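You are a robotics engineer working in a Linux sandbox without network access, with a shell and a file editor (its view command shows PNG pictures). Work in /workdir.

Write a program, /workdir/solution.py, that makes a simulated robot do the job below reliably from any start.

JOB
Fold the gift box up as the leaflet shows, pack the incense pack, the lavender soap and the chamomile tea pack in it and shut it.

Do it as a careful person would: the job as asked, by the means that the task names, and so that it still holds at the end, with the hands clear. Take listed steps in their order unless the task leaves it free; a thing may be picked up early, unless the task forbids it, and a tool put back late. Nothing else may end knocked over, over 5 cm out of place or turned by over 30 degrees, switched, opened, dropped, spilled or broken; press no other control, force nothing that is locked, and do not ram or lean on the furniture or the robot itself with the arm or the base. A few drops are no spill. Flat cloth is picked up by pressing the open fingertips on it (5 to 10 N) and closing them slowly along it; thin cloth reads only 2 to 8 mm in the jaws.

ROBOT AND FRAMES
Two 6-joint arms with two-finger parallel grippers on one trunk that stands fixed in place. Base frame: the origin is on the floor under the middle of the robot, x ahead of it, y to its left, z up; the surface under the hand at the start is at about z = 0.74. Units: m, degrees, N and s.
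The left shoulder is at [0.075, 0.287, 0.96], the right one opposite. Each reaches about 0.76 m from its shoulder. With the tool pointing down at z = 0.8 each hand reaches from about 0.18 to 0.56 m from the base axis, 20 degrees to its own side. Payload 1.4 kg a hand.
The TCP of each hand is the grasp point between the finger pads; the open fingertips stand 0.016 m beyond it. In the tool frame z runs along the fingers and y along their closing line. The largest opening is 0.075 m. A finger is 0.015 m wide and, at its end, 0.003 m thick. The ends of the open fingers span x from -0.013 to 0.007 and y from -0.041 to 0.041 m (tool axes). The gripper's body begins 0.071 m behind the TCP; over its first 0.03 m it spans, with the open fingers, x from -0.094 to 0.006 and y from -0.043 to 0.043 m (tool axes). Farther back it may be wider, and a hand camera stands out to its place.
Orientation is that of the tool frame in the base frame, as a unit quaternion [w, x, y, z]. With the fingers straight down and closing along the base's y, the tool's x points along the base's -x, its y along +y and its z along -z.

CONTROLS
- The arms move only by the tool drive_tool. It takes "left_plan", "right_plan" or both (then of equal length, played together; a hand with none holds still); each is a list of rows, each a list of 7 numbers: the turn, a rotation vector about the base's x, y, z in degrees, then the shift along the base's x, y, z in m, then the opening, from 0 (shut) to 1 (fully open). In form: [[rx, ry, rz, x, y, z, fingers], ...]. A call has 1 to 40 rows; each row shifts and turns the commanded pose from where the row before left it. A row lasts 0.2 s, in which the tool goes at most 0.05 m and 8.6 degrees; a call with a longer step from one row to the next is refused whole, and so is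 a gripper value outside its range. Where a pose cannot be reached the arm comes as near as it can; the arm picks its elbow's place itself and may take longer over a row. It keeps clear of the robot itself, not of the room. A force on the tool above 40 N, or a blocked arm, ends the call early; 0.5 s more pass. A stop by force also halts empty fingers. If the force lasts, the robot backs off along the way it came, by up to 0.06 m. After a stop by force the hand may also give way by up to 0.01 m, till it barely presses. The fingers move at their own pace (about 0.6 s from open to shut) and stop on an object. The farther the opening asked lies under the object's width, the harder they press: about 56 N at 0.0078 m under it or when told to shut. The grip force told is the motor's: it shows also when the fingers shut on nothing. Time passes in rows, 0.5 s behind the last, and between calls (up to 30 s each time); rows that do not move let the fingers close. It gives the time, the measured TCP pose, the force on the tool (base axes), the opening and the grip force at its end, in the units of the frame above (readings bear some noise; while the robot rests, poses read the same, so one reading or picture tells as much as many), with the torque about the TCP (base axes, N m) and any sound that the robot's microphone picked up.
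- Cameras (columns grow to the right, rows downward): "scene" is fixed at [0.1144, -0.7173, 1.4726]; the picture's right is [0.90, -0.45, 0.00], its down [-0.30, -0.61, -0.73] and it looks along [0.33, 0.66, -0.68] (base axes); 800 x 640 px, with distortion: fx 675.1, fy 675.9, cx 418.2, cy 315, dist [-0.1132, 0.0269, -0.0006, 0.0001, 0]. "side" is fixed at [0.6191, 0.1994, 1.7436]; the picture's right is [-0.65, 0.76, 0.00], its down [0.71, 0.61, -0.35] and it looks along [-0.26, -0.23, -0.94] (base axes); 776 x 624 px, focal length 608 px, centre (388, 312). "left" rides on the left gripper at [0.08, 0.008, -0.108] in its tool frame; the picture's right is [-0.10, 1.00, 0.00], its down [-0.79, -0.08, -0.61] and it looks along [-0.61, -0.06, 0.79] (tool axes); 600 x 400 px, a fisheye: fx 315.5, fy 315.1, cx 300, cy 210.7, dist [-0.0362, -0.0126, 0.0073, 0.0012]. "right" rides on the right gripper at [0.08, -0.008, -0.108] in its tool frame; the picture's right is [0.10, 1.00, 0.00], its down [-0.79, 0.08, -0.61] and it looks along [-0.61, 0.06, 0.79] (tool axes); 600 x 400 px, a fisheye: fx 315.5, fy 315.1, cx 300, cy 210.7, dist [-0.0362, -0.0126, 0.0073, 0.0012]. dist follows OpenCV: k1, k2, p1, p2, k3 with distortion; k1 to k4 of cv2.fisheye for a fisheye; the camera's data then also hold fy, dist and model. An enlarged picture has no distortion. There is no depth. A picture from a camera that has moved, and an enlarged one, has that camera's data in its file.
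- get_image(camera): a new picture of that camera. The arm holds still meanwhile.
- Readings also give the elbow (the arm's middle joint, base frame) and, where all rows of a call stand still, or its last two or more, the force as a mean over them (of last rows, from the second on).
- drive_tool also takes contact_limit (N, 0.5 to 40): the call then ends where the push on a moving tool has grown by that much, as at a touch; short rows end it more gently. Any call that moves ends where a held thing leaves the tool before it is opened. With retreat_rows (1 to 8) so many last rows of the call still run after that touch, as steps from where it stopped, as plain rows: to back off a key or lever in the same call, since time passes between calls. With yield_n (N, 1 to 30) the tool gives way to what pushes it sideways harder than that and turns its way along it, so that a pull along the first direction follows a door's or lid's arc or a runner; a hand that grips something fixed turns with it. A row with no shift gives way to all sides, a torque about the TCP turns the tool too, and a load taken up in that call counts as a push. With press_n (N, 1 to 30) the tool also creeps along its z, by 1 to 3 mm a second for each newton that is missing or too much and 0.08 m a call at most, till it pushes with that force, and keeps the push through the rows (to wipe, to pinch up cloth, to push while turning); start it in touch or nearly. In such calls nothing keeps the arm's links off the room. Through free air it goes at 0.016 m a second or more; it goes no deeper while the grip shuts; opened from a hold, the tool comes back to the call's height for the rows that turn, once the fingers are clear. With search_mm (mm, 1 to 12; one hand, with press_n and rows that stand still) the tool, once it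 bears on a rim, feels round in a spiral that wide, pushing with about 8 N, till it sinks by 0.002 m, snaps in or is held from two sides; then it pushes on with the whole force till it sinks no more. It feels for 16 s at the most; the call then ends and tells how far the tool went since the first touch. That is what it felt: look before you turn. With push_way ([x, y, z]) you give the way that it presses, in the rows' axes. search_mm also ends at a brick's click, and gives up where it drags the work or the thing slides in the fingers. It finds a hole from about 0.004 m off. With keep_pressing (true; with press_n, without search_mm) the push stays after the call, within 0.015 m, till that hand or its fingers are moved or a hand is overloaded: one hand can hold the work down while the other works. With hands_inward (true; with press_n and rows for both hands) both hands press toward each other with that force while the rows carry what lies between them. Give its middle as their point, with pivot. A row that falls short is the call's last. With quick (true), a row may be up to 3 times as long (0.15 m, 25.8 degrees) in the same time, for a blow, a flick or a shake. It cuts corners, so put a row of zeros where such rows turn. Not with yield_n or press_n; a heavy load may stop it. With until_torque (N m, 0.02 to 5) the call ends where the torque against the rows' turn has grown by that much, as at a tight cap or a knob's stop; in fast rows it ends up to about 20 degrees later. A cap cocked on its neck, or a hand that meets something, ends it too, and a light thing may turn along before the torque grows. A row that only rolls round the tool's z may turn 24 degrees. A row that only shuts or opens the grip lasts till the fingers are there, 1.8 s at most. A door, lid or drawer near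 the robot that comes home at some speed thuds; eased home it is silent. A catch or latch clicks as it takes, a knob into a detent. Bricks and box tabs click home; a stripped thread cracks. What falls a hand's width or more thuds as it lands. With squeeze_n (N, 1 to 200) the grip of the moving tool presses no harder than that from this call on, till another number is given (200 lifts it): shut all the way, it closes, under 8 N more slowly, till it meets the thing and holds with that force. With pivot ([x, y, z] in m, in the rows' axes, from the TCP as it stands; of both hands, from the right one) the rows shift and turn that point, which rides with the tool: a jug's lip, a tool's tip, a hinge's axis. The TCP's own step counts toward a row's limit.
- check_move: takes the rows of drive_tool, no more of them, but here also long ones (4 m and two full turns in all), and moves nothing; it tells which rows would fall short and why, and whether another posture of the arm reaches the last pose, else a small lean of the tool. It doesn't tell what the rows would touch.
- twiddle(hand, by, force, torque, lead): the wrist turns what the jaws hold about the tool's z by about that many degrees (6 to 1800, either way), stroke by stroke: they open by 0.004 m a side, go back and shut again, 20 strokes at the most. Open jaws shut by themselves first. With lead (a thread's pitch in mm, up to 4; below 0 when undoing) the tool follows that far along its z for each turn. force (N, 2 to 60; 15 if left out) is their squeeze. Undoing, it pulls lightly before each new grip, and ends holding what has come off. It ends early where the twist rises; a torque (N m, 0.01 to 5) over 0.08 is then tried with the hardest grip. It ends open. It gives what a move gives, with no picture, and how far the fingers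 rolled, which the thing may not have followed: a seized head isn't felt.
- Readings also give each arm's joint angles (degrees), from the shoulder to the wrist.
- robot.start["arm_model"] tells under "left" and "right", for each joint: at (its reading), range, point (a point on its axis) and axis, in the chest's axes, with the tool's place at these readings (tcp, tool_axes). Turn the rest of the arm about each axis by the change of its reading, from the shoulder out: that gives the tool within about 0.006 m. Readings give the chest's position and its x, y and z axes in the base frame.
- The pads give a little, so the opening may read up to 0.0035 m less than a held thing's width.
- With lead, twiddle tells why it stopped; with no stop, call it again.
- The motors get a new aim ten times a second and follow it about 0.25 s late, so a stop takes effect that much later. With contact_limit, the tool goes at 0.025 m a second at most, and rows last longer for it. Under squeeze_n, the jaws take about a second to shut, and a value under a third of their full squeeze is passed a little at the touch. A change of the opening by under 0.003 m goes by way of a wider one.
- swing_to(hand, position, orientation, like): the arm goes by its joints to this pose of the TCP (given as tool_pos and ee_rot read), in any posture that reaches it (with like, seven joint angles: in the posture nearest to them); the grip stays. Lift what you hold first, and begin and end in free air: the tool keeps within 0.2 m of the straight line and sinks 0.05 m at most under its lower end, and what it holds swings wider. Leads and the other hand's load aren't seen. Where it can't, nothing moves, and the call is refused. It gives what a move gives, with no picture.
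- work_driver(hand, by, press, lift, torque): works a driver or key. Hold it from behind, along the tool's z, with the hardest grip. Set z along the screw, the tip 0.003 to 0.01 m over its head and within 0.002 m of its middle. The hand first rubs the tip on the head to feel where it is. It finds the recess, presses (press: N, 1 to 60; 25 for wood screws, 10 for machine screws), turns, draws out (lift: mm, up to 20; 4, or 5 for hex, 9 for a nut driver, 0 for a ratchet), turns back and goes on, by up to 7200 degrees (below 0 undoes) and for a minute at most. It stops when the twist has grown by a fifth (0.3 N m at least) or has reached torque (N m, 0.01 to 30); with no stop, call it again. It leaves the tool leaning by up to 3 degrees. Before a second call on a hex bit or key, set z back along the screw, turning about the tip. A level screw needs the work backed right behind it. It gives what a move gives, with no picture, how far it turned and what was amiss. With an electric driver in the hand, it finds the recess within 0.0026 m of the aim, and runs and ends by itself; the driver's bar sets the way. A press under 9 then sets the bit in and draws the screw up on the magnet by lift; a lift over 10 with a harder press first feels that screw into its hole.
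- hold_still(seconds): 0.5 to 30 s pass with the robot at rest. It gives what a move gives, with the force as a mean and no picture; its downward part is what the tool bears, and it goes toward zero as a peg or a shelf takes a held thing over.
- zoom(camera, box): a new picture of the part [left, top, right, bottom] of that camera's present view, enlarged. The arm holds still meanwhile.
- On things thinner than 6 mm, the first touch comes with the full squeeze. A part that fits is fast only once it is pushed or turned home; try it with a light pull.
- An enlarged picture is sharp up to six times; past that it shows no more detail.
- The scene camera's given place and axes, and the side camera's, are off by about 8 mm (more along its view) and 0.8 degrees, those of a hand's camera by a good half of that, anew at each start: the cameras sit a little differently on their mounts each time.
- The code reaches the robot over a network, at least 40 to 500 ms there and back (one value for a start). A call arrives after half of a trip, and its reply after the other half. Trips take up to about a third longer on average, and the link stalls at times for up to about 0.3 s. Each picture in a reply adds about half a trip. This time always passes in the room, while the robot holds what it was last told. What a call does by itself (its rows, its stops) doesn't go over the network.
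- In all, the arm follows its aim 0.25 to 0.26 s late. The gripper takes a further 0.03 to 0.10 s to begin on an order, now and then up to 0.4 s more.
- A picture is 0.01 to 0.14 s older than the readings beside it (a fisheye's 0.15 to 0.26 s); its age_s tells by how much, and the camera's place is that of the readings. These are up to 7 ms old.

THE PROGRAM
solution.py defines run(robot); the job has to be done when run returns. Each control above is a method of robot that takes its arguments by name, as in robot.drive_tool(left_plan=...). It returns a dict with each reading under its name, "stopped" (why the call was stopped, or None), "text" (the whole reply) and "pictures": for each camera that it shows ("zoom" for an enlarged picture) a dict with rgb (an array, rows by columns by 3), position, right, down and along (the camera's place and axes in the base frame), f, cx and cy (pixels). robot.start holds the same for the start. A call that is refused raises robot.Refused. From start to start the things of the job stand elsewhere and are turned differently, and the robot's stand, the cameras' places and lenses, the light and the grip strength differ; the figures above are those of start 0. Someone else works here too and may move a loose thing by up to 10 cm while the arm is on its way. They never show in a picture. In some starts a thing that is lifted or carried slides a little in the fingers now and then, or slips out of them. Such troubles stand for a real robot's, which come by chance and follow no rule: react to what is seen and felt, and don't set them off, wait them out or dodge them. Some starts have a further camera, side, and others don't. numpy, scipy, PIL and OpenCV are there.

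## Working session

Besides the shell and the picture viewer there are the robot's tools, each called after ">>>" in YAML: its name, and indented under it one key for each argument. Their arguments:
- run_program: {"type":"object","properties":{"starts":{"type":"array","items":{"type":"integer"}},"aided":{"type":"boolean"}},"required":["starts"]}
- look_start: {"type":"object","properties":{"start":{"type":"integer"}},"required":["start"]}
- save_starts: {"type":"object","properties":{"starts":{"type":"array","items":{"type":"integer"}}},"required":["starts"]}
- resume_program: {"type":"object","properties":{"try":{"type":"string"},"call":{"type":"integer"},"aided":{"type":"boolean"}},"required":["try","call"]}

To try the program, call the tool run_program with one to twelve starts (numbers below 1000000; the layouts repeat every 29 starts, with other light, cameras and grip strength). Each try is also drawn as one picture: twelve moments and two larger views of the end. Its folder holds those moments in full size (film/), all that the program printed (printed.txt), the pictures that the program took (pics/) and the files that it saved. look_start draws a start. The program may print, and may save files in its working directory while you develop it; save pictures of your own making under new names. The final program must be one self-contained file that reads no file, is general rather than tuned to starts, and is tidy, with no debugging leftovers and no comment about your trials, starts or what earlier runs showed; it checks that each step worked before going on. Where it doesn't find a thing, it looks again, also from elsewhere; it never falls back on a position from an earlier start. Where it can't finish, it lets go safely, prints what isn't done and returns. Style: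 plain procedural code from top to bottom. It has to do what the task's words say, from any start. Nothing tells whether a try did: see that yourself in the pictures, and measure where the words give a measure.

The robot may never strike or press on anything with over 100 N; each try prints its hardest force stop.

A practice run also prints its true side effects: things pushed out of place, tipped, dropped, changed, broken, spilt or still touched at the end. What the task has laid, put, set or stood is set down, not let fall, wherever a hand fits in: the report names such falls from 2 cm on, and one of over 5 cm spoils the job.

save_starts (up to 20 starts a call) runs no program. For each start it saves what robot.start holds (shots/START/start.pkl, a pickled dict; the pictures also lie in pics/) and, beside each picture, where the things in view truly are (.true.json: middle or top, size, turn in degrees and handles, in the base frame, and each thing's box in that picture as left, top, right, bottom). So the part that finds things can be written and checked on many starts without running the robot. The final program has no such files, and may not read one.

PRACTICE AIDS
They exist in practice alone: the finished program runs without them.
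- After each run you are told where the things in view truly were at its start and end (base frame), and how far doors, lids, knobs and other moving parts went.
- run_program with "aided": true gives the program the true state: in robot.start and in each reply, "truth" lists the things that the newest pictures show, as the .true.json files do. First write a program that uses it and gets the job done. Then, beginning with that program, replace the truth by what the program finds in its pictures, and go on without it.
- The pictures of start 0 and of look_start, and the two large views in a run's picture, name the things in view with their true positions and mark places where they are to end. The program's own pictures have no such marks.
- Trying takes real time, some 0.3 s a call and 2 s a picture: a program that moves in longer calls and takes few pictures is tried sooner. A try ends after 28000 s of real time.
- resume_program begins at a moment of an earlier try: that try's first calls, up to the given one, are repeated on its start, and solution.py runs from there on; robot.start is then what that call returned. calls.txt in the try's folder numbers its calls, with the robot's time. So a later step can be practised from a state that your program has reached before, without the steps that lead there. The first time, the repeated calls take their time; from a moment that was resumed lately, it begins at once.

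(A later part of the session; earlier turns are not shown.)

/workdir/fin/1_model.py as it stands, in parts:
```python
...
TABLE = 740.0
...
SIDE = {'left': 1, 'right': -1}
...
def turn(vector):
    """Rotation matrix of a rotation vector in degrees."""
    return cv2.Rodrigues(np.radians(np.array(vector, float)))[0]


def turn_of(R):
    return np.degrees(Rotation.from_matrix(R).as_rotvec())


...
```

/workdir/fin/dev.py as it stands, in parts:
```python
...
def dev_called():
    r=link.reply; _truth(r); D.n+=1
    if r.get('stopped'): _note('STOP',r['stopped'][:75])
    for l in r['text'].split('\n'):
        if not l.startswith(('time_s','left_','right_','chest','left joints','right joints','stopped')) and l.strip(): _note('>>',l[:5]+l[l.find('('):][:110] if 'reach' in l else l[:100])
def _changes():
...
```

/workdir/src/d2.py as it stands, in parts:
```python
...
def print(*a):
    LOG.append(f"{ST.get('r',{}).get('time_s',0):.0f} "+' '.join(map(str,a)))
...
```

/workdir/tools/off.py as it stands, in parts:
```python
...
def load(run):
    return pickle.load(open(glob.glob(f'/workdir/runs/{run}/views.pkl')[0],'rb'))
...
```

>>> run_program:
  starts: [0,2,4,6,7,8,10,11]
  aided: true

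```text
start 0: the program ran to its end; ended at 1241 s after 542 calls; force stops 0; side effects: none; picture: runs/058_start0/film.png
truly, at the start (base frame, m): gift box middle [0.364, -0.056, 0.741], turned 33.0 degrees; incense pack middle [0.469, -0.406, 0.75], turned 24.0 degrees; gift box inside top [0.363, -0.055, 0.743], turned 33.0 degrees; lavender soap middle [0.507, 0.303, 0.75], turned 108.0 degrees; chamomile tea pack middle [0.577, 0.122, 0.75], turned -52.0 degrees; gift box left side middle [0.267, -0.119, 0.741], turned to 0.0 degrees (shut 90.0, open 0.0); gift box left front ear middle [0.325, -0.209, 0.741], turned to -0.0 degrees (shut 90.0, open 0.0); gift box front wall middle [0.421, -0.145, 0.741], turned to -0.0 degrees (shut 90.0, open 0.0); gift box left back ear middle [0.21, -0.03, 0.741], turned to 0.0 degrees (shut 90.0, open 0.0); gift box wall top middle [0.436, -0.168, 0.741], turned to -0.0 degrees (shut 90.0, open 0.0); gift box back wall middle [0.306, 0.033, 0.741], turned to -0.0 degrees (shut 90.0, open 0.0); gift box inner wall middle [0.451, -0.191, 0.741], turned to 0.0 degrees (shut 90.0, open 0.0); gift box lid middle [0.252, 0.117, 0.741], turned to 0.0 degrees (shut 90.0, open 0.0); gift box left lid wing middle [0.162, 0.063, 0.741], turned to 0.0 degrees (shut 90.0, open 0.0); gift box lid flap middle [0.2, 0.198, 0.741], turned to 0.0 degrees (shut 90.0, open 0.0); gift box right side middle [0.461, 0.007, 0.741], turned to 0.0 degrees (shut 90.0, open 0.0)
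truly, at the end (base frame, m): gift box middle [0.371, -0.045, 0.741], turned 4.0 degrees; incense pack middle [0.371, 0.008, 0.753], turned 4.0 degrees; gift box inside top [0.371, -0.043, 0.743], turned 4.0 degrees; lavender soap middle [0.408, -0.066, 0.753], turned 94.0 degrees; chamomile tea pack middle [0.337, -0.069, 0.753], turned -86.0 degrees; gift box wall top middle [0.377, -0.123, 0.79], turned to 81.8 degrees (shut 90.0, open 0.0); gift box left front ear middle [0.315, -0.128, 0.765], turned to 89.6 degrees (shut 90.0, open 0.0); gift box front wall middle [0.377, -0.127, 0.766], turned to 89.5 degrees (shut 90.0, open 0.0); gift box inner wall middle [0.377, -0.12, 0.767], turned to 97.3 degrees (shut 90.0, open 0.0); gift box lid flap middle [0.376, -0.115, 0.764], turned to 85.2 degrees (shut 90.0, open 0.0); gift box right front ear middle [0.439, -0.119, 0.766], turned to 89.6 degrees (shut 90.0, open 0.0); gift box left side middle [0.28, -0.052, 0.766], turned to 90.1 degrees (shut 90.0, open 0.0); gift box left lid wing middle [0.283, -0.047, 0.768], turned to 87.9 degrees (shut 90.0, open 0.0); gift box lid middle [0.37, -0.038, 0.787], turned to 94.6 degrees (shut 90.0, open 0.0); gift box left back ear middle [0.301, 0.028, 0.765], turned to 89.4 degrees (shut 90.0, open 0.0); gift box back wall middle [0.365, 0.037, 0.766], turned to 87.5 degrees (shut 90.0, open 0.0)
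truly, parts that move: gift box left side turns from 90 (shut) to 0 (open) degrees: 0 at the start, 0 to 147.6 on the way, 90.1 at the end; gift box left front ear turns from 90 (shut) to 0 (open) degrees: -0 at the start, -27.5 to 148.2 on the way, 89.6 at the end; gift box front wall turns from 90 (shut) to 0 (open) degrees: -0 at the start, -3.4 to 90.7 on the way, 89.5 at the end; gift box left back ear turns from 90 (shut) to 0 (open) degrees: 0 at the start, -27.8 to 147.8 on the way, 89.4 at the end; gift box wall top turns from 90 (shut) to 0 (open) degrees: -0 at the start, -0.1 to 98 on the way, 81.8 at the end; gift box back wall turns from 90 (shut) to 0 (open) degrees: -0 at the start, -2.1 to 90.5 on the way, 87.5 at the end; gift box inner wall turns from 90 (shut) to 0 (open) degrees: 0 at the start, 0 to 105.7 on the way, 97.3 at the end; gift box lid turns from 90 (shut) to 0 (open) degrees: 0 at the start, -1.4 to 94.6 on the way, 94.6 at the end
fold the far side up: the blank does not slide to its place
fold the near side up: the ear slid out of the fingers
fold the near side up: the blank does not slide to its place
The gift box is folded, packed and shut.

start 2: the program ran to its end; ended at 946 s after 434 calls; force stops 1, the hardest at 40 N; side effects: none; picture: runs/058_start2/film.png
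truly, at the start (base frame, m): gift box middle [0.264, -0.024, 0.741], turned 17.0 degrees; incense pack middle [0.617, -0.342, 0.75], turned 22.0 degrees; gift box inside top [0.263, -0.023, 0.743], turned 17.0 degrees; lavender soap middle [0.484, 0.299, 0.75], turned -2.0 degrees; chamomile tea pack middle [0.359, 0.354, 0.75], turned -130.0 degrees; gift box front wall middle [0.295, -0.125, 0.741], turned to -0.0 degrees (shut 90.0, open 0.0); gift box wall top middle [0.304, -0.151, 0.741], turned to -0.0 degrees (shut 90.0, open 0.0); gift box left side middle [0.153, -0.059, 0.741], turned to 0.0 degrees (shut 90.0, open 0.0); gift box left front ear middle [0.186, -0.161, 0.741], turned to -0.0 degrees (shut 90.0, open 0.0); gift box inner wall middle [0.312, -0.177, 0.741], turned to -0.0 degrees (shut 90.0, open 0.0); gift box right side middle [0.374, 0.01, 0.741], turned to 0.0 degrees (shut 90.0, open 0.0); gift box right front ear middle [0.406, -0.092, 0.741], turned to -0.0 degrees (shut 90.0, open 0.0); gift box back wall middle [0.232, 0.077, 0.741], turned to -0.0 degrees (shut 90.0, open 0.0); gift box left back ear middle [0.122, 0.042, 0.741], turned to 0.0 degrees (shut 90.0, open 0.0); gift box right back ear middle [0.343, 0.111, 0.741], turned to 0.0 degrees (shut 90.0, open 0.0); gift box lid middle [0.202, 0.173, 0.741], turned to -0.0 degrees (shut 90.0, open 0.0)
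truly, at the end (base frame, m): gift box middle [0.363, -0.038, 0.741], turned 2.0 degrees; incense pack middle [0.363, -0.004, 0.753], turned 9.0 degrees; gift box inside top [0.362, -0.036, 0.743], turned 2.0 degrees; lavender soap middle [0.399, -0.067, 0.753], turned -88.0 degrees; chamomile tea pack middle [0.328, -0.067, 0.763], turned 92.0 degrees; gift box wall top middle [0.366, -0.116, 0.79], turned to 80.2 degrees (shut 90.0, open 0.0); gift box left front ear middle [0.303, -0.119, 0.766], turned to 89.6 degrees (shut 90.0, open 0.0); gift box front wall middle [0.366, -0.119, 0.766], turned to 89.5 degrees (shut 90.0, open 0.0); gift box lid flap middle [0.365, -0.109, 0.776], turned to 91.2 degrees (shut 90.0, open 0.0); gift box inner wall middle [0.365, -0.112, 0.767], turned to 98.8 degrees (shut 90.0, open 0.0); gift box right front ear middle [0.428, -0.114, 0.766], turned to 89.6 degrees (shut 90.0, open 0.0); gift box left lid wing middle [0.275, -0.039, 0.774], turned to 88.9 degrees (shut 90.0, open 0.0); gift box lid middle [0.362, -0.032, 0.792], turned to 88.5 degrees (shut 90.0, open 0.0); gift box left side middle [0.271, -0.041, 0.766], turned to 89.0 degrees (shut 90.0, open 0.0); gift box back wall middle [0.359, 0.044, 0.766], turned to 89.4 degrees (shut 90.0, open 0.0); gift box right back ear middle [0.424, 0.043, 0.766], turned to 89.5 degrees (shut 90.0, open 0.0)
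truly, parts that move: gift box front wall turns from 90 (shut) to 0 (open) degrees: -0 at the start, -4.5 to 90.8 on the way, 89.5 at the end; gift box wall top turns from 90 (shut) to 0 (open) degrees: -0 at the start, -0.3 to 97.6 on the way, 80.2 at the end; gift box left side turns from 90 (shut) to 0 (open) degrees: 0 at the start, 0 to 145 on the way, 89 at the end; gift box left front ear turns from 90 (shut) to 0 (open) degrees: -0 at the start, -20.2 to 150.4 on the way, 89.6 at the end; gift box inner wall turns from 90 (shut) to 0 (open) degrees: -0 at the start, -0.1 to 103.3 on the way, 98.8 at the end; gift box right side turns from 90 (shut) to 0 (open) degrees: 0 at the start, 0 to 144.1 on the way, 89 at the end; gift box right front ear turns from 90 (shut) to 0 (open) degrees: -0 at the start, -18.1 to 147.9 on the way, 89.6 at the end; gift box back wall turns from 90 (shut) to 0 (open) degrees: -0 at the start, -1.6 to 90.6 on the way, 89.4 at the end
clear the chamomile tea pack out of the way: the arm met something
pack the incense pack: a finger landed on something
The gift box is folded, packed and shut.

start 4: the program ran to its end; ended at 198 s after 90 calls; force stops 0; side effects: none; picture: runs/058_start4/film.png
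truly, at the start (base frame, m): gift box middle [0.412, -0.119, 0.741], turned -22.0 degrees; incense pack middle [0.607, -0.142, 0.75], turned 90.0 degrees; gift box inside top [0.412, -0.117, 0.743], turned -22.0 degrees; lavender soap middle [0.522, 0.397, 0.75], turned 76.0 degrees; chamomile tea pack middle [0.395, 0.322, 0.75], turned 87.0 degrees; gift box left side middle [0.304, -0.075, 0.741], turned to 0.0 degrees (shut 90.0, open 0.0); gift box left back ear middle [0.344, 0.022, 0.741], turned to 0.0 degrees (shut 90.0, open 0.0); gift box left front ear middle [0.264, -0.175, 0.741], turned to -0.0 degrees (shut 90.0, open 0.0); gift box back wall middle [0.451, -0.021, 0.741], turned to -0.0 degrees (shut 90.0, open 0.0); gift box front wall middle [0.372, -0.217, 0.741], turned to -0.0 degrees (shut 90.0, open 0.0); gift box wall top middle [0.362, -0.242, 0.741], turned to -0.0 degrees (shut 90.0, open 0.0); gift box inner wall middle [0.352, -0.267, 0.741], turned to 0.0 degrees (shut 90.0, open 0.0); gift box left lid wing middle [0.393, 0.115, 0.741], turned to 0.0 degrees (shut 90.0, open 0.0); gift box right side middle [0.519, -0.162, 0.741], turned to 0.0 degrees (shut 90.0, open 0.0); gift box lid middle [0.489, 0.073, 0.741], turned to 0.0 degrees (shut 90.0, open 0.0); gift box right back ear middle [0.558, -0.064, 0.741], turned to 0.0 degrees (shut 90.0, open 0.0)
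truly, at the end (base frame, m): gift box middle [0.412, -0.119, 0.741], turned -22.0 degrees; incense pack middle [0.607, -0.142, 0.75], turned 90.0 degrees; gift box inside top [0.412, -0.117, 0.743], turned -22.0 degrees; lavender soap middle [0.522, 0.397, 0.75], turned 76.0 degrees; chamomile tea pack middle [0.395, 0.322, 0.75], turned 87.0 degrees; gift box inner wall middle [0.352, -0.267, 0.741], turned to 0.0 degrees (shut 90.0, open 0.0); gift box wall top middle [0.362, -0.242, 0.741], turned to -0.0 degrees (shut 90.0, open 0.0); gift box front wall middle [0.372, -0.217, 0.741], turned to -0.0 degrees (shut 90.0, open 0.0); gift box left front ear middle [0.264, -0.175, 0.741], turned to -0.0 degrees (shut 90.0, open 0.0); gift box right front ear middle [0.478, -0.262, 0.741], turned to -0.0 degrees (shut 90.0, open 0.0); gift box left lid wing middle [0.393, 0.115, 0.741], turned to 0.0 degrees (shut 90.0, open 0.0); gift box left side middle [0.304, -0.075, 0.741], turned to 0.0 degrees (shut 90.0, open 0.0); gift box right side middle [0.519, -0.162, 0.741], turned to 0.0 degrees (shut 90.0, open 0.0); gift box lid flap middle [0.525, 0.162, 0.741], turned to 0.0 degrees (shut 90.0, open 0.0); gift box left back ear middle [0.344, 0.022, 0.741], turned to 0.0 degrees (shut 90.0, open 0.0); gift box lid middle [0.489, 0.073, 0.741], turned to 0.0 degrees (shut 90.0, open 0.0)
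truly, parts that move: gift box left side turns from 90 (shut) to 0 (open) degrees: 0 at the start, 0 to 0 on the way, 0 at the end; gift box left back ear turns from 90 (shut) to 0 (open) degrees: 0 at the start, 0 to 0 on the way, 0 at the end; gift box left front ear turns from 90 (shut) to 0 (open) degrees: -0 at the start, -0 to -0 on the way, -0 at the end; gift box back wall turns from 90 (shut) to 0 (open) degrees: -0 at the start, -0 to -0 on the way, -0 at the end; gift box front wall turns from 90 (shut) to 0 (open) degrees: -0 at the start, -0 to -0 on the way, -0 at the end; gift box wall top turns from 90 (shut) to 0 (open) degrees: -0 at the start, -0 to -0 on the way, -0 at the end; gift box inner wall turns from 90 (shut) to 0 (open) degrees: 0 at the start, 0 to 0 on the way, 0 at the end; gift box left lid wing turns from 90 (shut) to 0 (open) degrees: 0 at the start, 0 to 0 on the way, 0 at the end
clear the incense pack out of the way: a finger landed on something
clear the incense pack out of the way: a finger landed on something
clear the incense pack out of the way: a finger landed on something
clear the incense pack out of the way: a finger landed on something
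Not done: clear the incense pack out of the way; clear the lavender soap out of the way; clear the chamomile tea pack out of the way; fold the far side up; fold the near side up; fold the ears in; fold and lock the front wall; raise the back wall; fold the near wing; fold the far wing; fold the flap; set the box down for packing; pack the incense pack; pack the lavender soap; pack the chamomile tea pack; shut the lid

start 6: the program ran to its end; ended at 1028 s after 514 calls; force stops 0; side effects: none; picture: runs/058_start6/film.png
truly, at the start (base frame, m): gift box middle [0.309, -0.069, 0.741], turned 22.0 degrees; incense pack middle [0.638, -0.322, 0.75], turned 168.0 degrees; gift box inside top [0.309, -0.067, 0.743], turned 22.0 degrees; lavender soap middle [0.229, 0.347, 0.75], turned -73.0 degrees; chamomile tea pack middle [0.466, 0.374, 0.75], turned -74.0 degrees; gift box front wall middle [0.35, -0.166, 0.741], turned to -0.0 degrees (shut 90.0, open 0.0); gift box wall top middle [0.36, -0.192, 0.741], turned to -0.0 degrees (shut 90.0, open 0.0); gift box right side middle [0.416, -0.024, 0.741], turned to 0.0 degrees (shut 90.0, open 0.0); gift box left side middle [0.203, -0.113, 0.741], turned to 0.0 degrees (shut 90.0, open 0.0); gift box inner wall middle [0.371, -0.217, 0.741], turned to 0.0 degrees (shut 90.0, open 0.0); gift box back wall middle [0.269, 0.029, 0.741], turned to -0.0 degrees (shut 90.0, open 0.0); gift box right front ear middle [0.457, -0.124, 0.741], turned to -0.0 degrees (shut 90.0, open 0.0); gift box right lid wing middle [0.327, 0.165, 0.741], turned to 0.0 degrees (shut 90.0, open 0.0); gift box left front ear middle [0.244, -0.212, 0.741], turned to -0.0 degrees (shut 90.0, open 0.0); gift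 box lid middle [0.231, 0.122, 0.741], turned to 0.0 degrees (shut 90.0, open 0.0); gift box right back ear middle [0.376, 0.073, 0.741], turned to 0.0 degrees (shut 90.0, open 0.0)
truly, at the end (base frame, m): gift box middle [0.378, -0.037, 0.741], turned -1.0 degrees; incense pack middle [0.374, 0.01, 0.753], turned 179.0 degrees; gift box inside top [0.378, -0.035, 0.743], turned -1.0 degrees; lavender soap middle [0.229, 0.347, 0.75], turned -73.0 degrees; chamomile tea pack middle [0.466, 0.374, 0.75], turned -74.0 degrees; gift box lid flap middle [0.382, 0.203, 0.873], turned to 73.9 degrees (shut 90.0, open 0.0); gift box left lid wing middle [0.294, 0.142, 0.824], turned to 89.5 degrees (shut 90.0, open 0.0); gift box lid middle [0.381, 0.149, 0.808], turned to 13.8 degrees (shut 90.0, open 0.0); gift box wall top middle [0.377, -0.115, 0.791], turned to 69.7 degrees (shut 90.0, open 0.0); gift box right lid wing middle [0.468, 0.139, 0.824], turned to 89.8 degrees (shut 90.0, open 0.0); gift box left front ear middle [0.314, -0.114, 0.766], turned to 89.6 degrees (shut 90.0, open 0.0); gift box front wall middle [0.377, -0.118, 0.766], turned to 89.8 degrees (shut 90.0, open 0.0); gift box inner wall middle [0.377, -0.111, 0.768], turned to 108.5 degrees (shut 90.0, open 0.0); gift box right front ear middle [0.439, -0.116, 0.766], turned to 89.6 degrees (shut 90.0, open 0.0); gift box left back ear middle [0.315, 0.044, 0.766], turned to 87.3 degrees (shut 90.0, open 0.0); gift box back wall middle [0.38, 0.067, 0.751], turned to 24.0 degrees (shut 90.0, open 0.0)
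truly, parts that move: gift box front wall turns from 90 (shut) to 0 (open) degrees: -0 at the start, -5.7 to 90.6 on the way, 89.8 at the end; gift box wall top turns from 90 (shut) to 0 (open) degrees: -0 at the start, -0.3 to 97.9 on the way, 69.7 at the end; gift box right side turns from 90 (shut) to 0 (open) degrees: 0 at the start, 0 to 150.5 on the way, 89.7 at the end; gift box left side turns from 90 (shut) to 0 (open) degrees: 0 at the start, 0 to 147.6 on the way, 89.2 at the end; gift box inner wall turns from 90 (shut) to 0 (open) degrees: 0 at the start, 0 to 109.9 on the way, 108.5 at the end; gift box back wall turns from 90 (shut) to 0 (open) degrees: -0 at the start, -3.1 to 40.9 on the way, 24 at the end; gift box right front ear turns from 90 (shut) to 0 (open) degrees: -0 at the start, -37.8 to 148.2 on the way, 89.6 at the end; gift box right lid wing turns from 90 (shut) to 0 (open) degrees: 0 at the start, 0 to 155.8 on the way, 89.8 at the end
clear the lavender soap out of the way: the arm cannot follow its path
fold the near side up: the arm cannot follow its path
fold and lock the front wall: the tabs did not click home
fold and lock the front wall: the tabs did not click home
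pack the lavender soap: the arm cannot follow its path
pack the lavender soap: the arm cannot follow its path
pack the lavender soap: the arm cannot follow its path
pack the lavender soap: the arm cannot follow its path
Not done: pack the lavender soap; pack the chamomile tea pack; shut the lid

start 7: the program ran to its end; ended at 1222 s after 537 calls; force stops 0; side effects: none; picture: runs/058_start7/film.png
truly, at the start (base frame, m): gift box middle [0.43, -0.194, 0.741], turned 16.0 degrees; incense pack middle [0.512, -0.454, 0.75], turned 154.0 degrees; gift box inside top [0.429, -0.192, 0.743], turned 16.0 degrees; lavender soap middle [0.605, 0.142, 0.75], turned -29.0 degrees; chamomile tea pack middle [0.438, 0.267, 0.75], turned 171.0 degrees; gift box left side middle [0.319, -0.227, 0.741], turned to 0.0 degrees (shut 90.0, open 0.0); gift box left front ear middle [0.349, -0.33, 0.741], turned to -0.0 degrees (shut 90.0, open 0.0); gift box front wall middle [0.46, -0.296, 0.741], turned to -0.0 degrees (shut 90.0, open 0.0); gift box left lid wing middle [0.27, -0.023, 0.741], turned to 0.0 degrees (shut 90.0, open 0.0); gift box lid flap middle [0.345, 0.096, 0.741], turned to 0.0 degrees (shut 90.0, open 0.0); gift box left back ear middle [0.289, -0.126, 0.741], turned to 0.0 degrees (shut 90.0, open 0.0); gift box wall top middle [0.467, -0.322, 0.741], turned to -0.0 degrees (shut 90.0, open 0.0); gift box back wall middle [0.4, -0.093, 0.741], turned to -0.0 degrees (shut 90.0, open 0.0); gift box lid middle [0.372, 0.004, 0.741], turned to 0.0 degrees (shut 90.0, open 0.0); gift box inner wall middle [0.475, -0.348, 0.741], turned to 0.0 degrees (shut 90.0, open 0.0); gift box right side middle [0.541, -0.161, 0.741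], turned to 0.0 degrees (shut 90.0, open 0.0)
truly, at the end (base frame, m): gift box middle [0.368, -0.093, 0.741], turned 6.0 degrees; incense pack middle [0.367, -0.041, 0.753], turned -175.0 degrees; gift box inside top [0.367, -0.092, 0.743], turned 6.0 degrees; lavender soap middle [0.395, -0.099, 0.753], turned -84.0 degrees; chamomile tea pack middle [0.327, -0.112, 0.753], turned 96.0 degrees; gift box lid flap middle [0.344, 0.145, 0.874], turned to 70.8 degrees (shut 90.0, open 0.0); gift box inner wall middle [0.379, -0.207, 0.777], turned to 65.6 degrees (shut 90.0, open 0.0); gift box wall top middle [0.38, -0.222, 0.757], turned to 53.8 degrees (shut 90.0, open 0.0); gift box left front ear middle [0.312, -0.178, 0.767], turned to 88.4 degrees (shut 90.0, open 0.0); gift box front wall middle [0.378, -0.198, 0.748], turned to 14.6 degrees (shut 90.0, open 0.0); gift box right front ear middle [0.438, -0.166, 0.766], turned to 88.3 degrees (shut 90.0, open 0.0); gift box lid middle [0.349, 0.092, 0.808], turned to 15.2 degrees (shut 90.0, open 0.0); gift box left lid wing middle [0.263, 0.074, 0.824], turned to 88.1 degrees (shut 90.0, open 0.0); gift box left side middle [0.275, -0.103, 0.766], turned to 87.4 degrees (shut 90.0, open 0.0); gift box right lid wing middle [0.437, 0.091, 0.824], turned to 89.3 degrees (shut 90.0, open 0.0); gift box right side middle [0.459, -0.084, 0.766], turned to 89.3 degrees (shut 90.0, open 0.0)
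truly, parts that move: gift box left side turns from 90 (shut) to 0 (open) degrees: 0 at the start, 0 to 147.6 on the way, 87.4 at the end; gift box left front ear turns from 90 (shut) to 0 (open) degrees: -0 at the start, -27.7 to 148.9 on the way, 88.4 at the end; gift box front wall turns from 90 (shut) to 0 (open) degrees: -0 at the start, -2.4 to 90.6 on the way, 14.6 at the end; gift box left lid wing turns from 90 (shut) to 0 (open) degrees: 0 at the start, 0 to 152.9 on the way, 88.1 at the end; gift box lid flap turns from 90 (shut) to 0 (open) degrees: 0 at the start, -17.4 to 120.6 on the way, 70.8 at the end; gift box left back ear turns from 90 (shut) to 0 (open) degrees: 0 at the start, -27.8 to 148.3 on the way, 87 at the end; gift box wall top turns from 90 (shut) to 0 (open) degrees: -0 at the start, -0.1 to 97.8 on the way, 53.8 at the end; gift box back wall turns from 90 (shut) to 0 (open) degrees: -0 at the start, -1.6 to 43.8 on the way, 23.1 at the end
clear the lavender soap out of the way: a finger landed on something
fold and lock the front wall: the tabs did not click home
fold and lock the front wall: the tabs did not click home
shut the lid: the fingers missed the front wall
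shut the lid: the fingers missed the front wall
shut the lid: the fingers missed the front wall
shut the lid: the fingers missed the front wall
Not done: shut the lid

start 8: the program ran to its end; ended at 116 s after 53 calls; force stops 0; side effects: none; picture: runs/058_start8/film.png
truly, at the start (base frame, m): gift box middle [0.466, -0.063, 0.741], turned 0.0 degrees; incense pack middle [0.674, -0.307, 0.75], turned -110.0 degrees; gift box inside top [0.466, -0.062, 0.743], turned 0.0 degrees; lavender soap middle [0.602, 0.245, 0.75], turned -53.0 degrees; chamomile tea pack middle [0.407, 0.349, 0.75], turned 97.0 degrees; gift box left lid wing middle [0.361, 0.146, 0.741], turned to 0.0 degrees (shut 90.0, open 0.0); gift box left back ear middle [0.35, 0.042, 0.741], turned to 0.0 degrees (shut 90.0, open 0.0); gift box left front ear middle [0.35, -0.171, 0.741], turned to -0.0 degrees (shut 90.0, open 0.0); gift box left side middle [0.35, -0.063, 0.741], turned to 0.0 degrees (shut 90.0, open 0.0); gift box lid middle [0.466, 0.143, 0.741], turned to 0.0 degrees (shut 90.0, open 0.0); gift box back wall middle [0.466, 0.042, 0.741], turned to -0.0 degrees (shut 90.0, open 0.0); gift box lid flap middle [0.466, 0.239, 0.741], turned to 0.0 degrees (shut 90.0, open 0.0); gift box front wall middle [0.465, -0.169, 0.741], turned to -0.0 degrees (shut 90.0, open 0.0); gift box wall top middle [0.465, -0.196, 0.741], turned to -0.0 degrees (shut 90.0, open 0.0); gift box inner wall middle [0.465, -0.223, 0.741], turned to 0.0 degrees (shut 90.0, open 0.0); gift box right lid wing middle [0.571, 0.146, 0.741], turned to 0.0 degrees (shut 90.0, open 0.0)
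truly, at the end (base frame, m): gift box middle [0.466, -0.063, 0.741], turned 0.0 degrees; incense pack middle [0.755, -0.339, 0.75], turned -108.0 degrees; gift box inside top [0.466, -0.062, 0.743], turned 0.0 degrees; lavender soap middle [0.602, 0.245, 0.75], turned -53.0 degrees; chamomile tea pack middle [0.407, 0.349, 0.75], turned 97.0 degrees; gift box left front ear middle [0.35, -0.171, 0.741], turned to -0.0 degrees (shut 90.0, open 0.0); gift box lid flap middle [0.466, 0.239, 0.741], turned to 0.0 degrees (shut 90.0, open 0.0); gift box left lid wing middle [0.361, 0.146, 0.741], turned to 0.0 degrees (shut 90.0, open 0.0); gift box inner wall middle [0.465, -0.223, 0.741], turned to 0.0 degrees (shut 90.0, open 0.0); gift box wall top middle [0.465, -0.196, 0.741], turned to -0.0 degrees (shut 90.0, open 0.0); gift box front wall middle [0.465, -0.169, 0.741], turned to -0.0 degrees (shut 90.0, open 0.0); gift box lid middle [0.466, 0.143, 0.741], turned to 0.0 degrees (shut 90.0, open 0.0); gift box left side middle [0.35, -0.063, 0.741], turned to 0.0 degrees (shut 90.0, open 0.0); gift box left back ear middle [0.35, 0.042, 0.741], turned to 0.0 degrees (shut 90.0, open 0.0); teal t-shirt middle [0.409, -0.672, 0.789]; gift box right front ear middle [0.581, -0.171, 0.741], turned to -0.0 degrees (shut 90.0, open 0.0)
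truly, parts that move: gift box left lid wing turns from 90 (shut) to 0 (open) degrees: 0 at the start, 0 to 0 on the way, 0 at the end; gift box left back ear turns from 90 (shut) to 0 (open) degrees: 0 at the start, 0 to 0 on the way, 0 at the end; gift box left front ear turns from 90 (shut) to 0 (open) degrees: -0 at the start, -0 to -0 on the way, -0 at the end; gift box left side turns from 90 (shut) to 0 (open) degrees: 0 at the start, 0 to 0 on the way, 0 at the end; gift box lid turns from 90 (shut) to 0 (open) degrees: 0 at the start, 0 to 0 on the way, 0 at the end; gift box back wall turns from 90 (shut) to 0 (open) degrees: -0 at the start, -0 to -0 on the way, -0 at the end; gift box lid flap turns from 90 (shut) to 0 (open) degrees: 0 at the start, 0 to 0 on the way, 0 at the end; gift box front wall turns from 90 (shut) to 0 (open) degrees: -0 at the start, -0 to -0 on the way, -0 at the end
clear the incense pack out of the way: no hand reaches it
clear the incense pack out of the way: no hand reaches it
clear the incense pack out of the way: no hand reaches it
clear the incense pack out of the way: no hand reaches it
Not done: clear the incense pack out of the way; clear the lavender soap out of the way; clear the chamomile tea pack out of the way; fold the far side up; fold the near side up; fold the ears in; fold and lock the front wall; raise the back wall; fold the near wing; fold the far wing; fold the flap; set the box down for packing; pack the incense pack; pack the lavender soap; pack the chamomile tea pack; shut the lid

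start 10: the program ran to its end; ended at 529 s after 300 calls; force stops 0; side effects: none; picture: runs/058_start10/film.png
truly, at the start (base frame, m): gift box middle [0.324, -0.172, 0.741], turned -29.0 degrees; incense pack middle [0.411, -0.492, 0.75], turned -139.0 degrees; gift box inside top [0.325, -0.171, 0.743], turned -29.0 degrees; lavender soap middle [0.524, 0.14, 0.75], turned -47.0 degrees; chamomile tea pack middle [0.401, 0.219, 0.75], turned 104.0 degrees; gift box left back ear middle [0.275, -0.024, 0.741], turned to 0.0 degrees (shut 90.0, open 0.0); gift box left lid wing middle [0.335, 0.062, 0.741], turned to 0.0 degrees (shut 90.0, open 0.0); gift box back wall middle [0.376, -0.08, 0.741], turned to -0.0 degrees (shut 90.0, open 0.0); gift box lid middle [0.425, 0.008, 0.741], turned to 0.0 degrees (shut 90.0, open 0.0); gift box left side middle [0.223, -0.115, 0.741], turned to 0.0 degrees (shut 90.0, open 0.0); gift box front wall middle [0.272, -0.264, 0.741], turned to -0.0 degrees (shut 90.0, open 0.0); gift box wall top middle [0.259, -0.288, 0.741], turned to -0.0 degrees (shut 90.0, open 0.0); gift box inner wall middle [0.246, -0.312, 0.741], turned to 0.0 degrees (shut 90.0, open 0.0); gift box right front ear middle [0.372, -0.322, 0.741], turned to -0.0 degrees (shut 90.0, open 0.0); gift box lid flap middle [0.472, 0.092, 0.741], turned to 0.0 degrees (shut 90.0, open 0.0); gift box right side middle [0.425, -0.229, 0.741], turned to 0.0 degrees (shut 90.0, open 0.0)
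truly, at the end (base frame, m): gift box middle [0.345, -0.101, 0.741], turned 6.0 degrees; incense pack middle [0.411, -0.492, 0.75], turned -139.0 degrees; gift box inside top [0.345, -0.099, 0.743], turned 6.0 degrees; lavender soap middle [0.577, 0.309, 0.75], turned 3.0 degrees; chamomile tea pack middle [0.404, 0.37, 0.75], turned -167.0 degrees; gift box inner wall middle [0.361, -0.26, 0.742], turned to -0.0 degrees (shut 90.0, open 0.0); gift box wall top middle [0.358, -0.234, 0.742], turned to -0.0 degrees (shut 90.0, open 0.0); gift box left front ear middle [0.241, -0.219, 0.742], turned to 0.0 degrees (shut 90.0, open 0.0); gift box lid flap middle [0.316, 0.2, 0.742], turned to 0.4 degrees (shut 90.0, open 0.0); gift box front wall middle [0.356, -0.206, 0.742], turned to 0.0 degrees (shut 90.0, open 0.0); gift box right front ear middle [0.471, -0.197, 0.742], turned to 0.0 degrees (shut 90.0, open 0.0); gift box lid middle [0.326, 0.104, 0.741], turned to 0.0 degrees (shut 90.0, open 0.0); gift box left side middle [0.23, -0.112, 0.742], turned to 0.2 degrees (shut 90.0, open 0.0); gift box left lid wing middle [0.22, 0.097, 0.742], turned to 0.5 degrees (shut 90.0, open 0.0); gift box right lid wing middle [0.43, 0.118, 0.742], turned to 0.3 degrees (shut 90.0, open 0.0); gift box right side middle [0.461, -0.09, 0.742], turned to 0.2 degrees (shut 90.0, open 0.0)
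truly, parts that move: gift box left back ear turns from 90 (shut) to 0 (open) degrees: 0 at the start, 0 to 0.2 on the way, 0.1 at the end; gift box left lid wing turns from 90 (shut) to 0 (open) degrees: 0 at the start, 0 to 0.6 on the way, 0.5 at the end; gift box back wall turns from 90 (shut) to 0 (open) degrees: -0 at the start, -0 to -0 on the way, -0 at the end; gift box lid turns from 90 (shut) to 0 (open) degrees: 0 at the start, 0 to 0 on the way, 0 at the end; gift box left side turns from 90 (shut) to 0 (open) degrees: 0 at the start, 0 to 0.3 on the way, 0.2 at the end; gift box front wall turns from 90 (shut) to 0 (open) degrees: -0 at the start, -0 to 0.1 on the way, 0 at the end; gift box wall top turns from 90 (shut) to 0 (open) degrees: -0 at the start, -0 to -0 on the way, -0 at the end; gift box inner wall turns from 90 (shut) to 0 (open) degrees: 0 at the start, 0 to 0 on the way, -0 at the end
fold the far side up: the blank does not slide to its place
fold the far side up: the blank does not slide to its place
fold the far side up: the blank does not slide to its place
fold the far side up: the blank does not slide to its place
Not done: fold the far side up; fold the near side up; fold the ears in; fold and lock the front wall; raise the back wall; fold the near wing; fold the far wing; fold the flap; set the box down for packing; pack the incense pack; pack the lavender soap; pack the chamomile tea pack; shut the lid

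start 11: the program ran to its end; ended at 883 s after 358 calls; force stops 0; side effects: none; picture: runs/058_start11/film.png
truly, at the start (base frame, m): gift box middle [0.332, -0.084, 0.741], turned 17.0 degrees; incense pack middle [0.399, -0.343, 0.75], turned 145.0 degrees; gift box inside top [0.332, -0.083, 0.743], turned 17.0 degrees; lavender soap middle [0.586, 0.015, 0.75], turned 48.0 degrees; chamomile tea pack middle [0.542, 0.39, 0.75], turned 51.0 degrees; gift box lid middle [0.273, 0.113, 0.741], turned to 0.0 degrees (shut 90.0, open 0.0); gift box right lid wing middle [0.373, 0.146, 0.741], turned to 0.0 degrees (shut 90.0, open 0.0); gift box back wall middle [0.302, 0.017, 0.741], turned to -0.0 degrees (shut 90.0, open 0.0); gift box left front ear middle [0.253, -0.22, 0.741], turned to -0.0 degrees (shut 90.0, open 0.0); gift box front wall middle [0.363, -0.186, 0.741], turned to -0.0 degrees (shut 90.0, open 0.0); gift box right back ear middle [0.413, 0.05, 0.741], turned to 0.0 degrees (shut 90.0, open 0.0); gift box lid flap middle [0.246, 0.205, 0.741], turned to 0.0 degrees (shut 90.0, open 0.0); gift box left side middle [0.222, -0.118, 0.741], turned to 0.0 degrees (shut 90.0, open 0.0); gift box wall top middle [0.371, -0.212, 0.741], turned to -0.0 degrees (shut 90.0, open 0.0); gift box inner wall middle [0.378, -0.238, 0.741], turned to 0.0 degrees (shut 90.0, open 0.0); gift box left lid wing middle [0.171, 0.086, 0.741], turned to 0.0 degrees (shut 90.0, open 0.0)
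truly, at the end (base frame, m): gift box middle [0.374, -0.048, 0.741], turned 1.0 degrees; gift box inside top [0.374, -0.046, 0.743], turned 1.0 degrees; lavender soap middle [0.411, -0.066, 0.753], turned 91.0 degrees; chamomile tea pack middle [0.341, -0.049, 0.753], turned -91.0 degrees; gift box wall top middle [0.375, -0.126, 0.79], turned to 82.2 degrees (shut 90.0, open 0.0); gift box left front ear middle [0.313, -0.127, 0.766], turned to 89.6 degrees (shut 90.0, open 0.0); gift box front wall middle [0.375, -0.13, 0.766], turned to 89.5 degrees (shut 90.0, open 0.0); gift box inner wall middle [0.375, -0.122, 0.767], turned to 96.9 degrees (shut 90.0, open 0.0); gift box lid flap middle [0.375, -0.118, 0.765], turned to 85.4 degrees (shut 90.0, open 0.0); gift box right front ear middle [0.437, -0.125, 0.766], turned to 89.6 degrees (shut 90.0, open 0.0); gift box left side middle [0.282, -0.049, 0.766], turned to 89.6 degrees (shut 90.0, open 0.0); gift box left lid wing middle [0.286, -0.044, 0.769], turned to 87.8 degrees (shut 90.0, open 0.0); gift box lid middle [0.374, -0.041, 0.787], turned to 94.3 degrees (shut 90.0, open 0.0); gift box left back ear middle [0.308, 0.03, 0.766], turned to 89.4 degrees (shut 90.0, open 0.0); gift box back wall middle [0.373, 0.035, 0.766], turned to 87.5 degrees (shut 90.0, open 0.0); gift box right lid wing middle [0.461, -0.042, 0.768], turned to 90.7 degrees (shut 90.0, open 0.0)
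truly, parts that move: gift box lid turns from 90 (shut) to 0 (open) degrees: 0 at the start, -0.8 to 94.3 on the way, 94.3 at the end; gift box right lid wing turns from 90 (shut) to 0 (open) degrees: 0 at the start, 0 to 155.7 on the way, 90.7 at the end; gift box back wall turns from 90 (shut) to 0 (open) degrees: -0 at the start, -2.1 to 90.5 on the way, 87.5 at the end; gift box left front ear turns from 90 (shut) to 0 (open) degrees: -0 at the start, -19 to 143.4 on the way, 89.6 at the end; gift box front wall turns from 90 (shut) to 0 (open) degrees: -0 at the start, -3.2 to 90.8 on the way, 89.5 at the end; gift box right back ear turns from 90 (shut) to 0 (open) degrees: 0 at the start, -38.3 to 148.8 on the way, 89.4 at the end; gift box lid flap turns from 90 (shut) to 0 (open) degrees: 0 at the start, -17.5 to 125.3 on the way, 85.4 at the end; gift box left side turns from 90 (shut) to 0 (open) degrees: 0 at the start, 0 to 144.5 on the way, 89.6 at the end
The gift box is folded, packed and shut.
```

```bash
cd /workdir; f(){ echo "--- $1"; sed -n "$2" runs/058_start$1/log.txt | cut -c1-${3:-125}; }; echo "--- 8"; grep -n "incense\|!!\|>>\|STOP" runs/058_start8/log.txt | cut -c1-120 | head -14; echo "--- 4"; grep -n "incense\|!!\|>>\|STOP" runs/058_start4/log.txt | cut -c1-120 | head -12; echo "--- 7";  grep -n -B4 "landed" runs/058_start7/log.txt | cut -c1-120;  echo "--- 6"; grep -n -B3 "cannot follow" runs/058_start6/log.txt | cut -c1-140 | head -16; echo "--- 2"; grep -n -B5 -A1 '!!' runs/058_start2/log.txt | cut -c1-130; grep -A40 "== pack the incense pack 1" runs/058_start2/log.txt | grep "item\|jaws\|look" | cut -c1-110
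```

```text
--- 8
3:10 item#3 survey incense q0.65 at 668,-290,750,76 inbox 219,-206,10 err -6,17,0,6
14:45 == clear the incense pack out of the way 0
15:50 item#10 near incense q0.53 at 686,-305,742,74 inbox 206,-259,2 err 12,2,-8,4
16:52 item#11 near incense q0.86 at 745,-328,747,78 inbox 264,-287,7 err -10,11,-3,6
17:52 !! no hand reaches it
18:52 == clear the incense pack out of the way 1
20:72 item#15 survey incense q0.55 at 738,-312,750,77 inbox 298,-222,10 err -17,27,0,5
23:72 !! no hand reaches it
24:72 == clear the incense pack out of the way 2
26:90 item#19 survey incense q0.55 at 747,-313,750,76 inbox 296,-225,10 err -8,26,0,4
29:90 !! no hand reaches it
30:90 == clear the incense pack out of the way 3
32:107 item#23 survey incense q0.44 at 737,-316,750,77 inbox 305,-223,10 err -18,23,0,5
35:107 !! no hand reaches it
--- 4
3:11 item#3 survey incense q0.41 at 639,-161,750,92 inbox 213,58,10 err 32,-19,0,2
14:48 == clear the incense pack out of the way 0
15:53 item#10 near incense q0.13 at 604,-144,747,89 inbox 188,50,7 err -3,-2,-3,-1
16:56 item#11 near incense q0.39 at 606,-138,745,90 inbox 187,57,5 err -1,4,-5,0
17:61 !! a finger landed on something
18:61 == clear the incense pack out of the way 1
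20:82 item#15 survey incense q0.29 at 631,-150,750,91 inbox 208,69,10 err 24,-8,0,1
23:91 item#16 near incense q0.11 at 604,-178,748,90 inbox 195,33,8 err -3,-36,-2,0
24:94 item#17 near incense q0.32 at 606,-142,745,89 inbox 182,66,5 err -1,0,-5,-1
25:96 item#18 near incense q0.27 at 606,-154,744,89 inbox 187,56,4 err -1,-12,-6,-1
26:99 item#19 near incense q0.42 at 607,-140,746,90 inbox 181,68,6 err 0,2,-4,0
27:105 !! a finger landed on something
--- 7
19-73 item#12 near incense q0.56 at 396,-489,751,151 inbox -115,-274,11 err -8,4,1,0
20-78 == clear the lavender soap out of the way 0
21-83 item#13 near lavende q0.80 at 613,134,755,150 inbox 271,262,15 err 8,-8,5,-1
22-85 item#14 near lavende q0.93 at 612,139,754,150 inbox 271,267,14 err 7,-3,4,-1
23:90 !! a finger landed on something
--- 6
20-52 >> left (row 1: the arm would meet the robot's body; short by 0.011 m and 5.0 degrees)
21-52 >> left (row 1: the arm would meet the robot's body; short by 0.01 m and 5.0 degrees)
22-53 >> left (row 1: the arm would meet the robot's body; short by 0.009 m and 5.0 degrees)
23:53 !! the arm cannot follow its path
--
66-258 >> left (row 1: the arm would meet the robot's body; short by 0.006 m and 1.0 degrees)
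67-259 >> left (row 1: the arm would meet the robot's body; short by 0.006 m and 1.0 degrees)
68-259 >> left (row 1: the arm would meet the robot's body; short by 0.006 m and 1.0 degrees)
69:259 !! the arm cannot follow its path
--
190-925 >> left (row 1: the arm would meet the robot's body; short by 0.007 m and 1.0 degrees)
191-926 >> left (row 1: the arm would meet the robot's body; short by 0.007 m and 1.0 degrees)
192-926 >> left (row 1: the arm would meet the robot's body; short by 0.007 m and 1.0 degrees)
193:926 !! the arm cannot follow its path
--
203-958 >> left (row 1: the arm would meet the robot's body; short by 0.018 m and 0.0 degrees)
--- 2
21-70 == clear the chamomile tea pack out of the way 0
22-73 item#13 near chamomi q0.77 at 352,346,744,47 inbox 208,327,4 err -7,-8,-6,-3
23-76 item#14 near chamomi q0.82 at 356,349,743,46 inbox 212,328,3 err -3,-5,-7,-4
24-79 STOP stopped in row 4 (left hand): the force on the tool passed its limit at 40 
25-79 >> stops so far: 1, the hardest at 40 N
26:79 !! the arm met something
27-79 == clear the chamomile tea pack out of the way 1
--
384-711 >> stops so far: 1, the hardest at 40 N
385-711 item#56 near incense q0.56 at 603,-348,746,203 inbox 220,-321,6 err -14,-6,-4,1
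386-712 >> stops so far: 1, the hardest at 40 N
387-713 >> stops so far: 1, the hardest at 40 N
388-715 >> stops so far: 1, the hardest at 40 N
389:715 !! a finger landed on something
390-715 == pack the incense pack 1
731 item#60 survey incense q0.66 at 600,-344,750,24 inbox 269,-293,10 err -17,-2,0,2
731 item#60 survey lavende q0.79 at 472,361,750,10 inbox 95,402,10 err -20,-10,0,-2
731 item#60 survey chamomi q0.81 at 330,370,750,195 inbox -47,401,10 err -16,-5,0,-2
741 item#61 near incense q0.72 at 614,-343,743,203 inbox 283,-291,3 err -3,-1,-7,1
743 item#62 near incense q0.63 at 616,-343,743,22 inbox 285,-291,3 err -1,-1,-7,0
750 jaws r w29.2 tip 288,-292,-2 e 6,-1,6 F 1,-1,0 | 
756 look#63 r n25 b0.04 d 14,-4,1 t 0,-1,0 est 350,-34,-4 true 330,-3,-12
762 jaws r w39.3 tip 1,49,9 e 4,0,5 F 0,-1,1 | 
764 jaws r w74.9 tip -1,46,71 e 2,-3,-4 F 1,-1,-1 | 
764 look#64 r n14 b0.04 d -4,0,0 t 0,0,0 est 336,-29,-4 true 330,-3,-12
764 item#65 near incense q0.65 at 333,15,754,-2 inbox -6,43,14 err -5,-10,1,2
774 item#66 near lavende q0.88 at 487,367,744,9 inbox 125,405,4 err -5,-4,-6,-3
777 item#67 near lavende q0.87 at 490,370,745,9 inbox 128,409,5 err -2,-1,-5,-3
783 jaws l w45.7 tip 127,409,-2 e 0,1,0 F -1,0,0 | 
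```

```bash
cd /workdir && sed -i "s/if not l.startswith(('time_s',/if not l.startswith(('stops so far','time_s',/" fin/dev.py && cat > w/e1.py <<'EOF'
exec(open('/workdir/tools/off.py').read())
for s in (0,2,6,7,10,11):
    L=load(f'058_start{s}')
    for h in SIDE:
        E=[]
        for d in L[5:]:
            if d['h']==h and 'fit' in d and d['fit']['count']>55 and d['pose']:
                f=d['fit']; B=turn(d['pose'][1]*Z); o=np.r_[d['pose'][0][:2],TABLE]
                R=B@f['axes']@d['mount'][1].T; p=o+B@f['eye']-R@d['mount'][0]; p0,R0,_=d['read']
                E.append(np.r_[p-p0,turn_of(R0.T@R),turn_of(R@R0.T),R0.T@(p-p0)])
        E=np.array(E); m=np.median(E,0); sd=E.std(0)
        print(s,h[0],len(E),'p',m[:3],sd[:3],'ptool',m[9:11],sd[9:11],'Rtool',m[3:6],sd[3:6],'Rbase',sd[6:9])
EOF
python3 w/e1.py | sed 's/  */ /g'
```

```text
0 l 13 p [-2.2 -0.9 0.1] [7.4 3.6 1. ] ptool [ 0.3 -2.1] [6.2 3.9] Rtool [-2.4 -0.7 -1.9] [0.9 1.3 0.6] Rbase [1.2 0.9 0.9]
0 r 47 p [1.4 2.6 1.9] [3.4 2.6 1.7] ptool [-2.6 0.6] [3.9 2.7] Rtool [-1.2 -3.6 -5.1] [1.7 1.7 0.6] Rbase [1. 0.8 0.6]
2 l 8 p [-6. -5.9 1.6] [3. 3.4 1.7] ptool [-3.4 -6.1] [3.9 5.3] Rtool [-2.9 -1.8 -2.1] [1.4 1.9 0.5] Rbase [1.8 0.7 0.6]
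2 r 21 p [ 0.5 -1.5 2.5] [2.6 3.6 1.3] ptool [-2.7 -0.1] [2. 2.5] Rtool [-2.9 0.3 2.1] [1.9 2.2 0.6] Rbase [0.9 0.9 0.5]
6 l 11 p [ 2.2 3.9 -1.3] [1.6 3.6 1.3] ptool [2.2 1.5] [3.6 2.8] Rtool [ 0.2 1.2 -0.1] [1. 0.4 0.8] Rbase [0.5 0.7 0.4]
6 r 34 p [ 1.4 -3. -0.1] [2.3 2.1 0.5] ptool [-0.6 0.1] [2.8 2.8] Rtool [0.8 0.8 1.8] [0.5 1.5 0.4] Rbase [0.9 0.6 0.3]
7 l 10 p [ 4.1 8. -3.4] [3.1 5.7 2.8] ptool [3.6 5.3] [8.3 5.7] Rtool [-1.8 2.5 -1. ] [2. 1.1 0.9] Rbase [0.9 1. 0.7]
7 r 26 p [1.2 0.8 1.8] [1.8 2.1 1.1] ptool [-2.1 0.7] [2.1 1.5] Rtool [-0.8 -1.5 -0.3] [0.9 0.8 0.4] Rbase [0.6 0.5 0.6]
10 l 1 p [ 1.7 6.5 -3. ] [0. 0. 0.] ptool [2.2 6.8] [0. 0.] Rtool [-2.4 1. -1.9] [0. 0. 0.] Rbase [0. 0. 0.]
10 r 45 p [0.9 1.3 0.5] [0.9 0.5 0.7] ptool [-1.4 0.8] [0.6 0.8] Rtool [ 0.3 -1. 3. ] [0.1 0.1 0.3] Rbase [0.4 0.1 0.3]
11 l 11 p [ 0.4 5.9 -2. ] [4.5 6. 2.4] ptool [5.1 0.2] [5.9 4.9] Rtool [-1.5 1.5 -3.8] [1.5 0.8 0.8] Rbase [0.6 0.6 0.7]
11 r 19 p [ 1.2 -3.7 -1.4] [1.8 4. 1. ] ptool [-0.6 -1.3] [3.5 3.3] Rtool [ 2.2 2. -0.5] [1.8 1.2 0.6] Rbase [1.2 0.5 0.3]
```

```bash
cd /workdir && g(){ grep -A$3 "$2" runs/058_start$1/log.txt | grep -o "true.*\|!!.*" | sed 's/true //' | tr '\n' ' '; echo; }; for s in 10 0 2 6 7 11; do echo "-- $s"; g $s "== fold the far side up 0" 11; done; g 0 "== fold the near side up 1" 16; for s in 0 2 6 7 11; do grep -h "drop\|ear slid" runs/058_start$s/log.txt | cut -d' ' -f2- | tr '\n' ' '; echo; done; grep -B5 "ear slid" runs/058_start0/log.txt | cut -c1-120; for s in 0 2 6 7 11; do echo "-- $s"; grep -A9 "low r" runs/058_start$s/log.txt | grep -v "look\|w13\|STOP" | cut -c1-100|head -7; done
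```

```text
-- 10
333,-137,-19 339,-116,-12 345,-104,-5 345,-102,-2 345,-101,0 345,-100,2 345,-100,2 344,-100,3 344,-100,3 344,-100,3 !! the blank does not slide to its place 
-- 0
358,-92,26 357,-92,26 357,-92,25 355,-94,25 354,-94,24 354,-94,24 353,-94,24 353,-94,24 352,-95,24 352,-95,24 !! the blank does not slide to its place 
-- 2
326,-66,17 
-- 6
343,-99,19 344,-99,18 346,-100,18 346,-100,17 346,-100,17 347,-101,17 347,-101,17 347,-101,17 347,-101,17 347,-101,17 347,-101,17 
-- 7
390,-135,17 357,-102,16 357,-102,16 356,-101,16 356,-101,16 356,-101,16 356,-101,16 356,-101,16 
-- 11
342,-101,16 342,-101,16 342,-101,16 342,-101,16 354,-97,17 
378,-117,-10 378,-117,-10 345,-93,-3 354,-101,1 354,-101,2 355,-101,2 355,-100,2 355,-100,2 355,-100,2 356,-100,3 356,-100,3 356,-100,3 !! the blank does not slide to its place 356,-100,3 356,-100,3 
drop 2.38 drop 2.84 !! the ear slid out of the fingers drop 2.67 
drop 0.16 drop 2.69 drop 0.29 drop 0.05 drop 2.74 
drop 2.36 drop 2.74 drop 0.01 drop 2.07 
drop 2.35 drop 1.72 
drop 2.58 drop 1.8 
358 down r w43.4 tip -120,-138,4 e 1,0,5 F -2,-2,10 | 
363 look#41 r n85 b0.00 d 0,-1,0 t 1,0,0 est 379,-112,-2 true 364,-98,2
369 down r w43.2 tip -115,-141,1 e 1,-1,4 F -3,-1,7 | 
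369 drop 2.84
371 jaws r w0.1 tip -108,-140,0 e 7,0,3 F 0,-1,4 | front0
371 !! the ear slid out of the fingers
-- 0
827 low r w33.1 tip 7,-65,4 e 7,11,10 F -5,1,7 | side-90 ear-90 front88 top96 inner54 ear+90
835 jaws r w8.9 tip 3,-77,4 e 3,1,1 F 1,0,0 | top74 inner106
836 jaws r w12.7 tip 3,-77,4 e 3,1,1 F 1,0,1 | top78 inner101
848 >> heard: click, click
848 seat r w0.0 tip 2,-76,53 e 2,-1,14 F -1,-1,8 | top81 inner98
852 == raise the back wall 0
865 jaws r w8.7 tip 0,-78,16 e 0,0,0 F 0,0,0 | 
-- 2
504 low r w29.3 tip 6,-74,3 e 5,2,8 F 2,0,2 | front89 top96 side-90 inner58 side+90 ear+90
505 >> stops so far: 1, the hardest at 40 N
506 >> stops so far: 1, the hardest at 40 N
508 >> stops so far: 1, the hardest at 40 N
510 >> stops so far: 1, the hardest at 40 N
513 >> stops so far: 1, the hardest at 40 N
-- 6
566 low r w29.9 tip 9,-69,2 e 9,6,8 F 1,1,4 | front90 top98 inner57 ear+90 ear-90
573 jaws r w8.6 tip 5,-77,5 e 5,1,2 F 0,0,1 | top70 inner110
574 jaws r w12.5 tip 5,-78,5 e 5,0,2 F 0,0,1 | 
584 seat r w0.1 tip 0,-75,54 e 3,1,16 F -1,0,8 | 
591 seat r w0.0 tip 35,-75,54 e 4,0,23 F 1,-2,12 | inner108
598 seat r w0.1 tip -35,-76,55 e 3,-1,23 F -2,-3,16 | 
599 !! the tabs did not click home
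-- 7
580 low r w28.0 tip 5,-70,5 e 4,6,11 F -1,1,4 | side-90 ear-90 front90 top98 inner59 ear+90
592 jaws r w9.0 tip 3,-75,5 e 3,3,2 F 1,-1,1 | top71 inner110
594 jaws r w12.8 tip 2,-75,5 e 2,3,2 F 0,0,0 | 
604 seat r w0.0 tip 2,-75,54 e 2,2,17 F 0,-1,9 | 
611 seat r w0.1 tip 36,-76,54 e 1,0,23 F -1,-1,10 | 
619 seat r w0.2 tip -35,-76,54 e 1,1,24 F -3,-1,15 | 
620 !! the tabs did not click home
-- 11
482 low r w30.7 tip 9,-64,3 e 9,11,9 F 1,2,3 | ear-92 front90 side-91 top97 inner56 ear+91
491 jaws r w8.5 tip 6,-79,5 e 6,0,2 F 0,0,1 | ear-90 top75 inner105
492 jaws r w12.9 tip 6,-79,5 e 6,-1,2 F 0,1,1 | top78 inner101
503 >> heard: click, click
503 seat r w0.1 tip 0,-74,54 e 6,2,16 F -1,1,8 | top81 inner98
507 == raise the back wall 0
520 jaws r w8.7 tip 7,-79,16 e 7,-1,0 F 1,-1,0 | 
```

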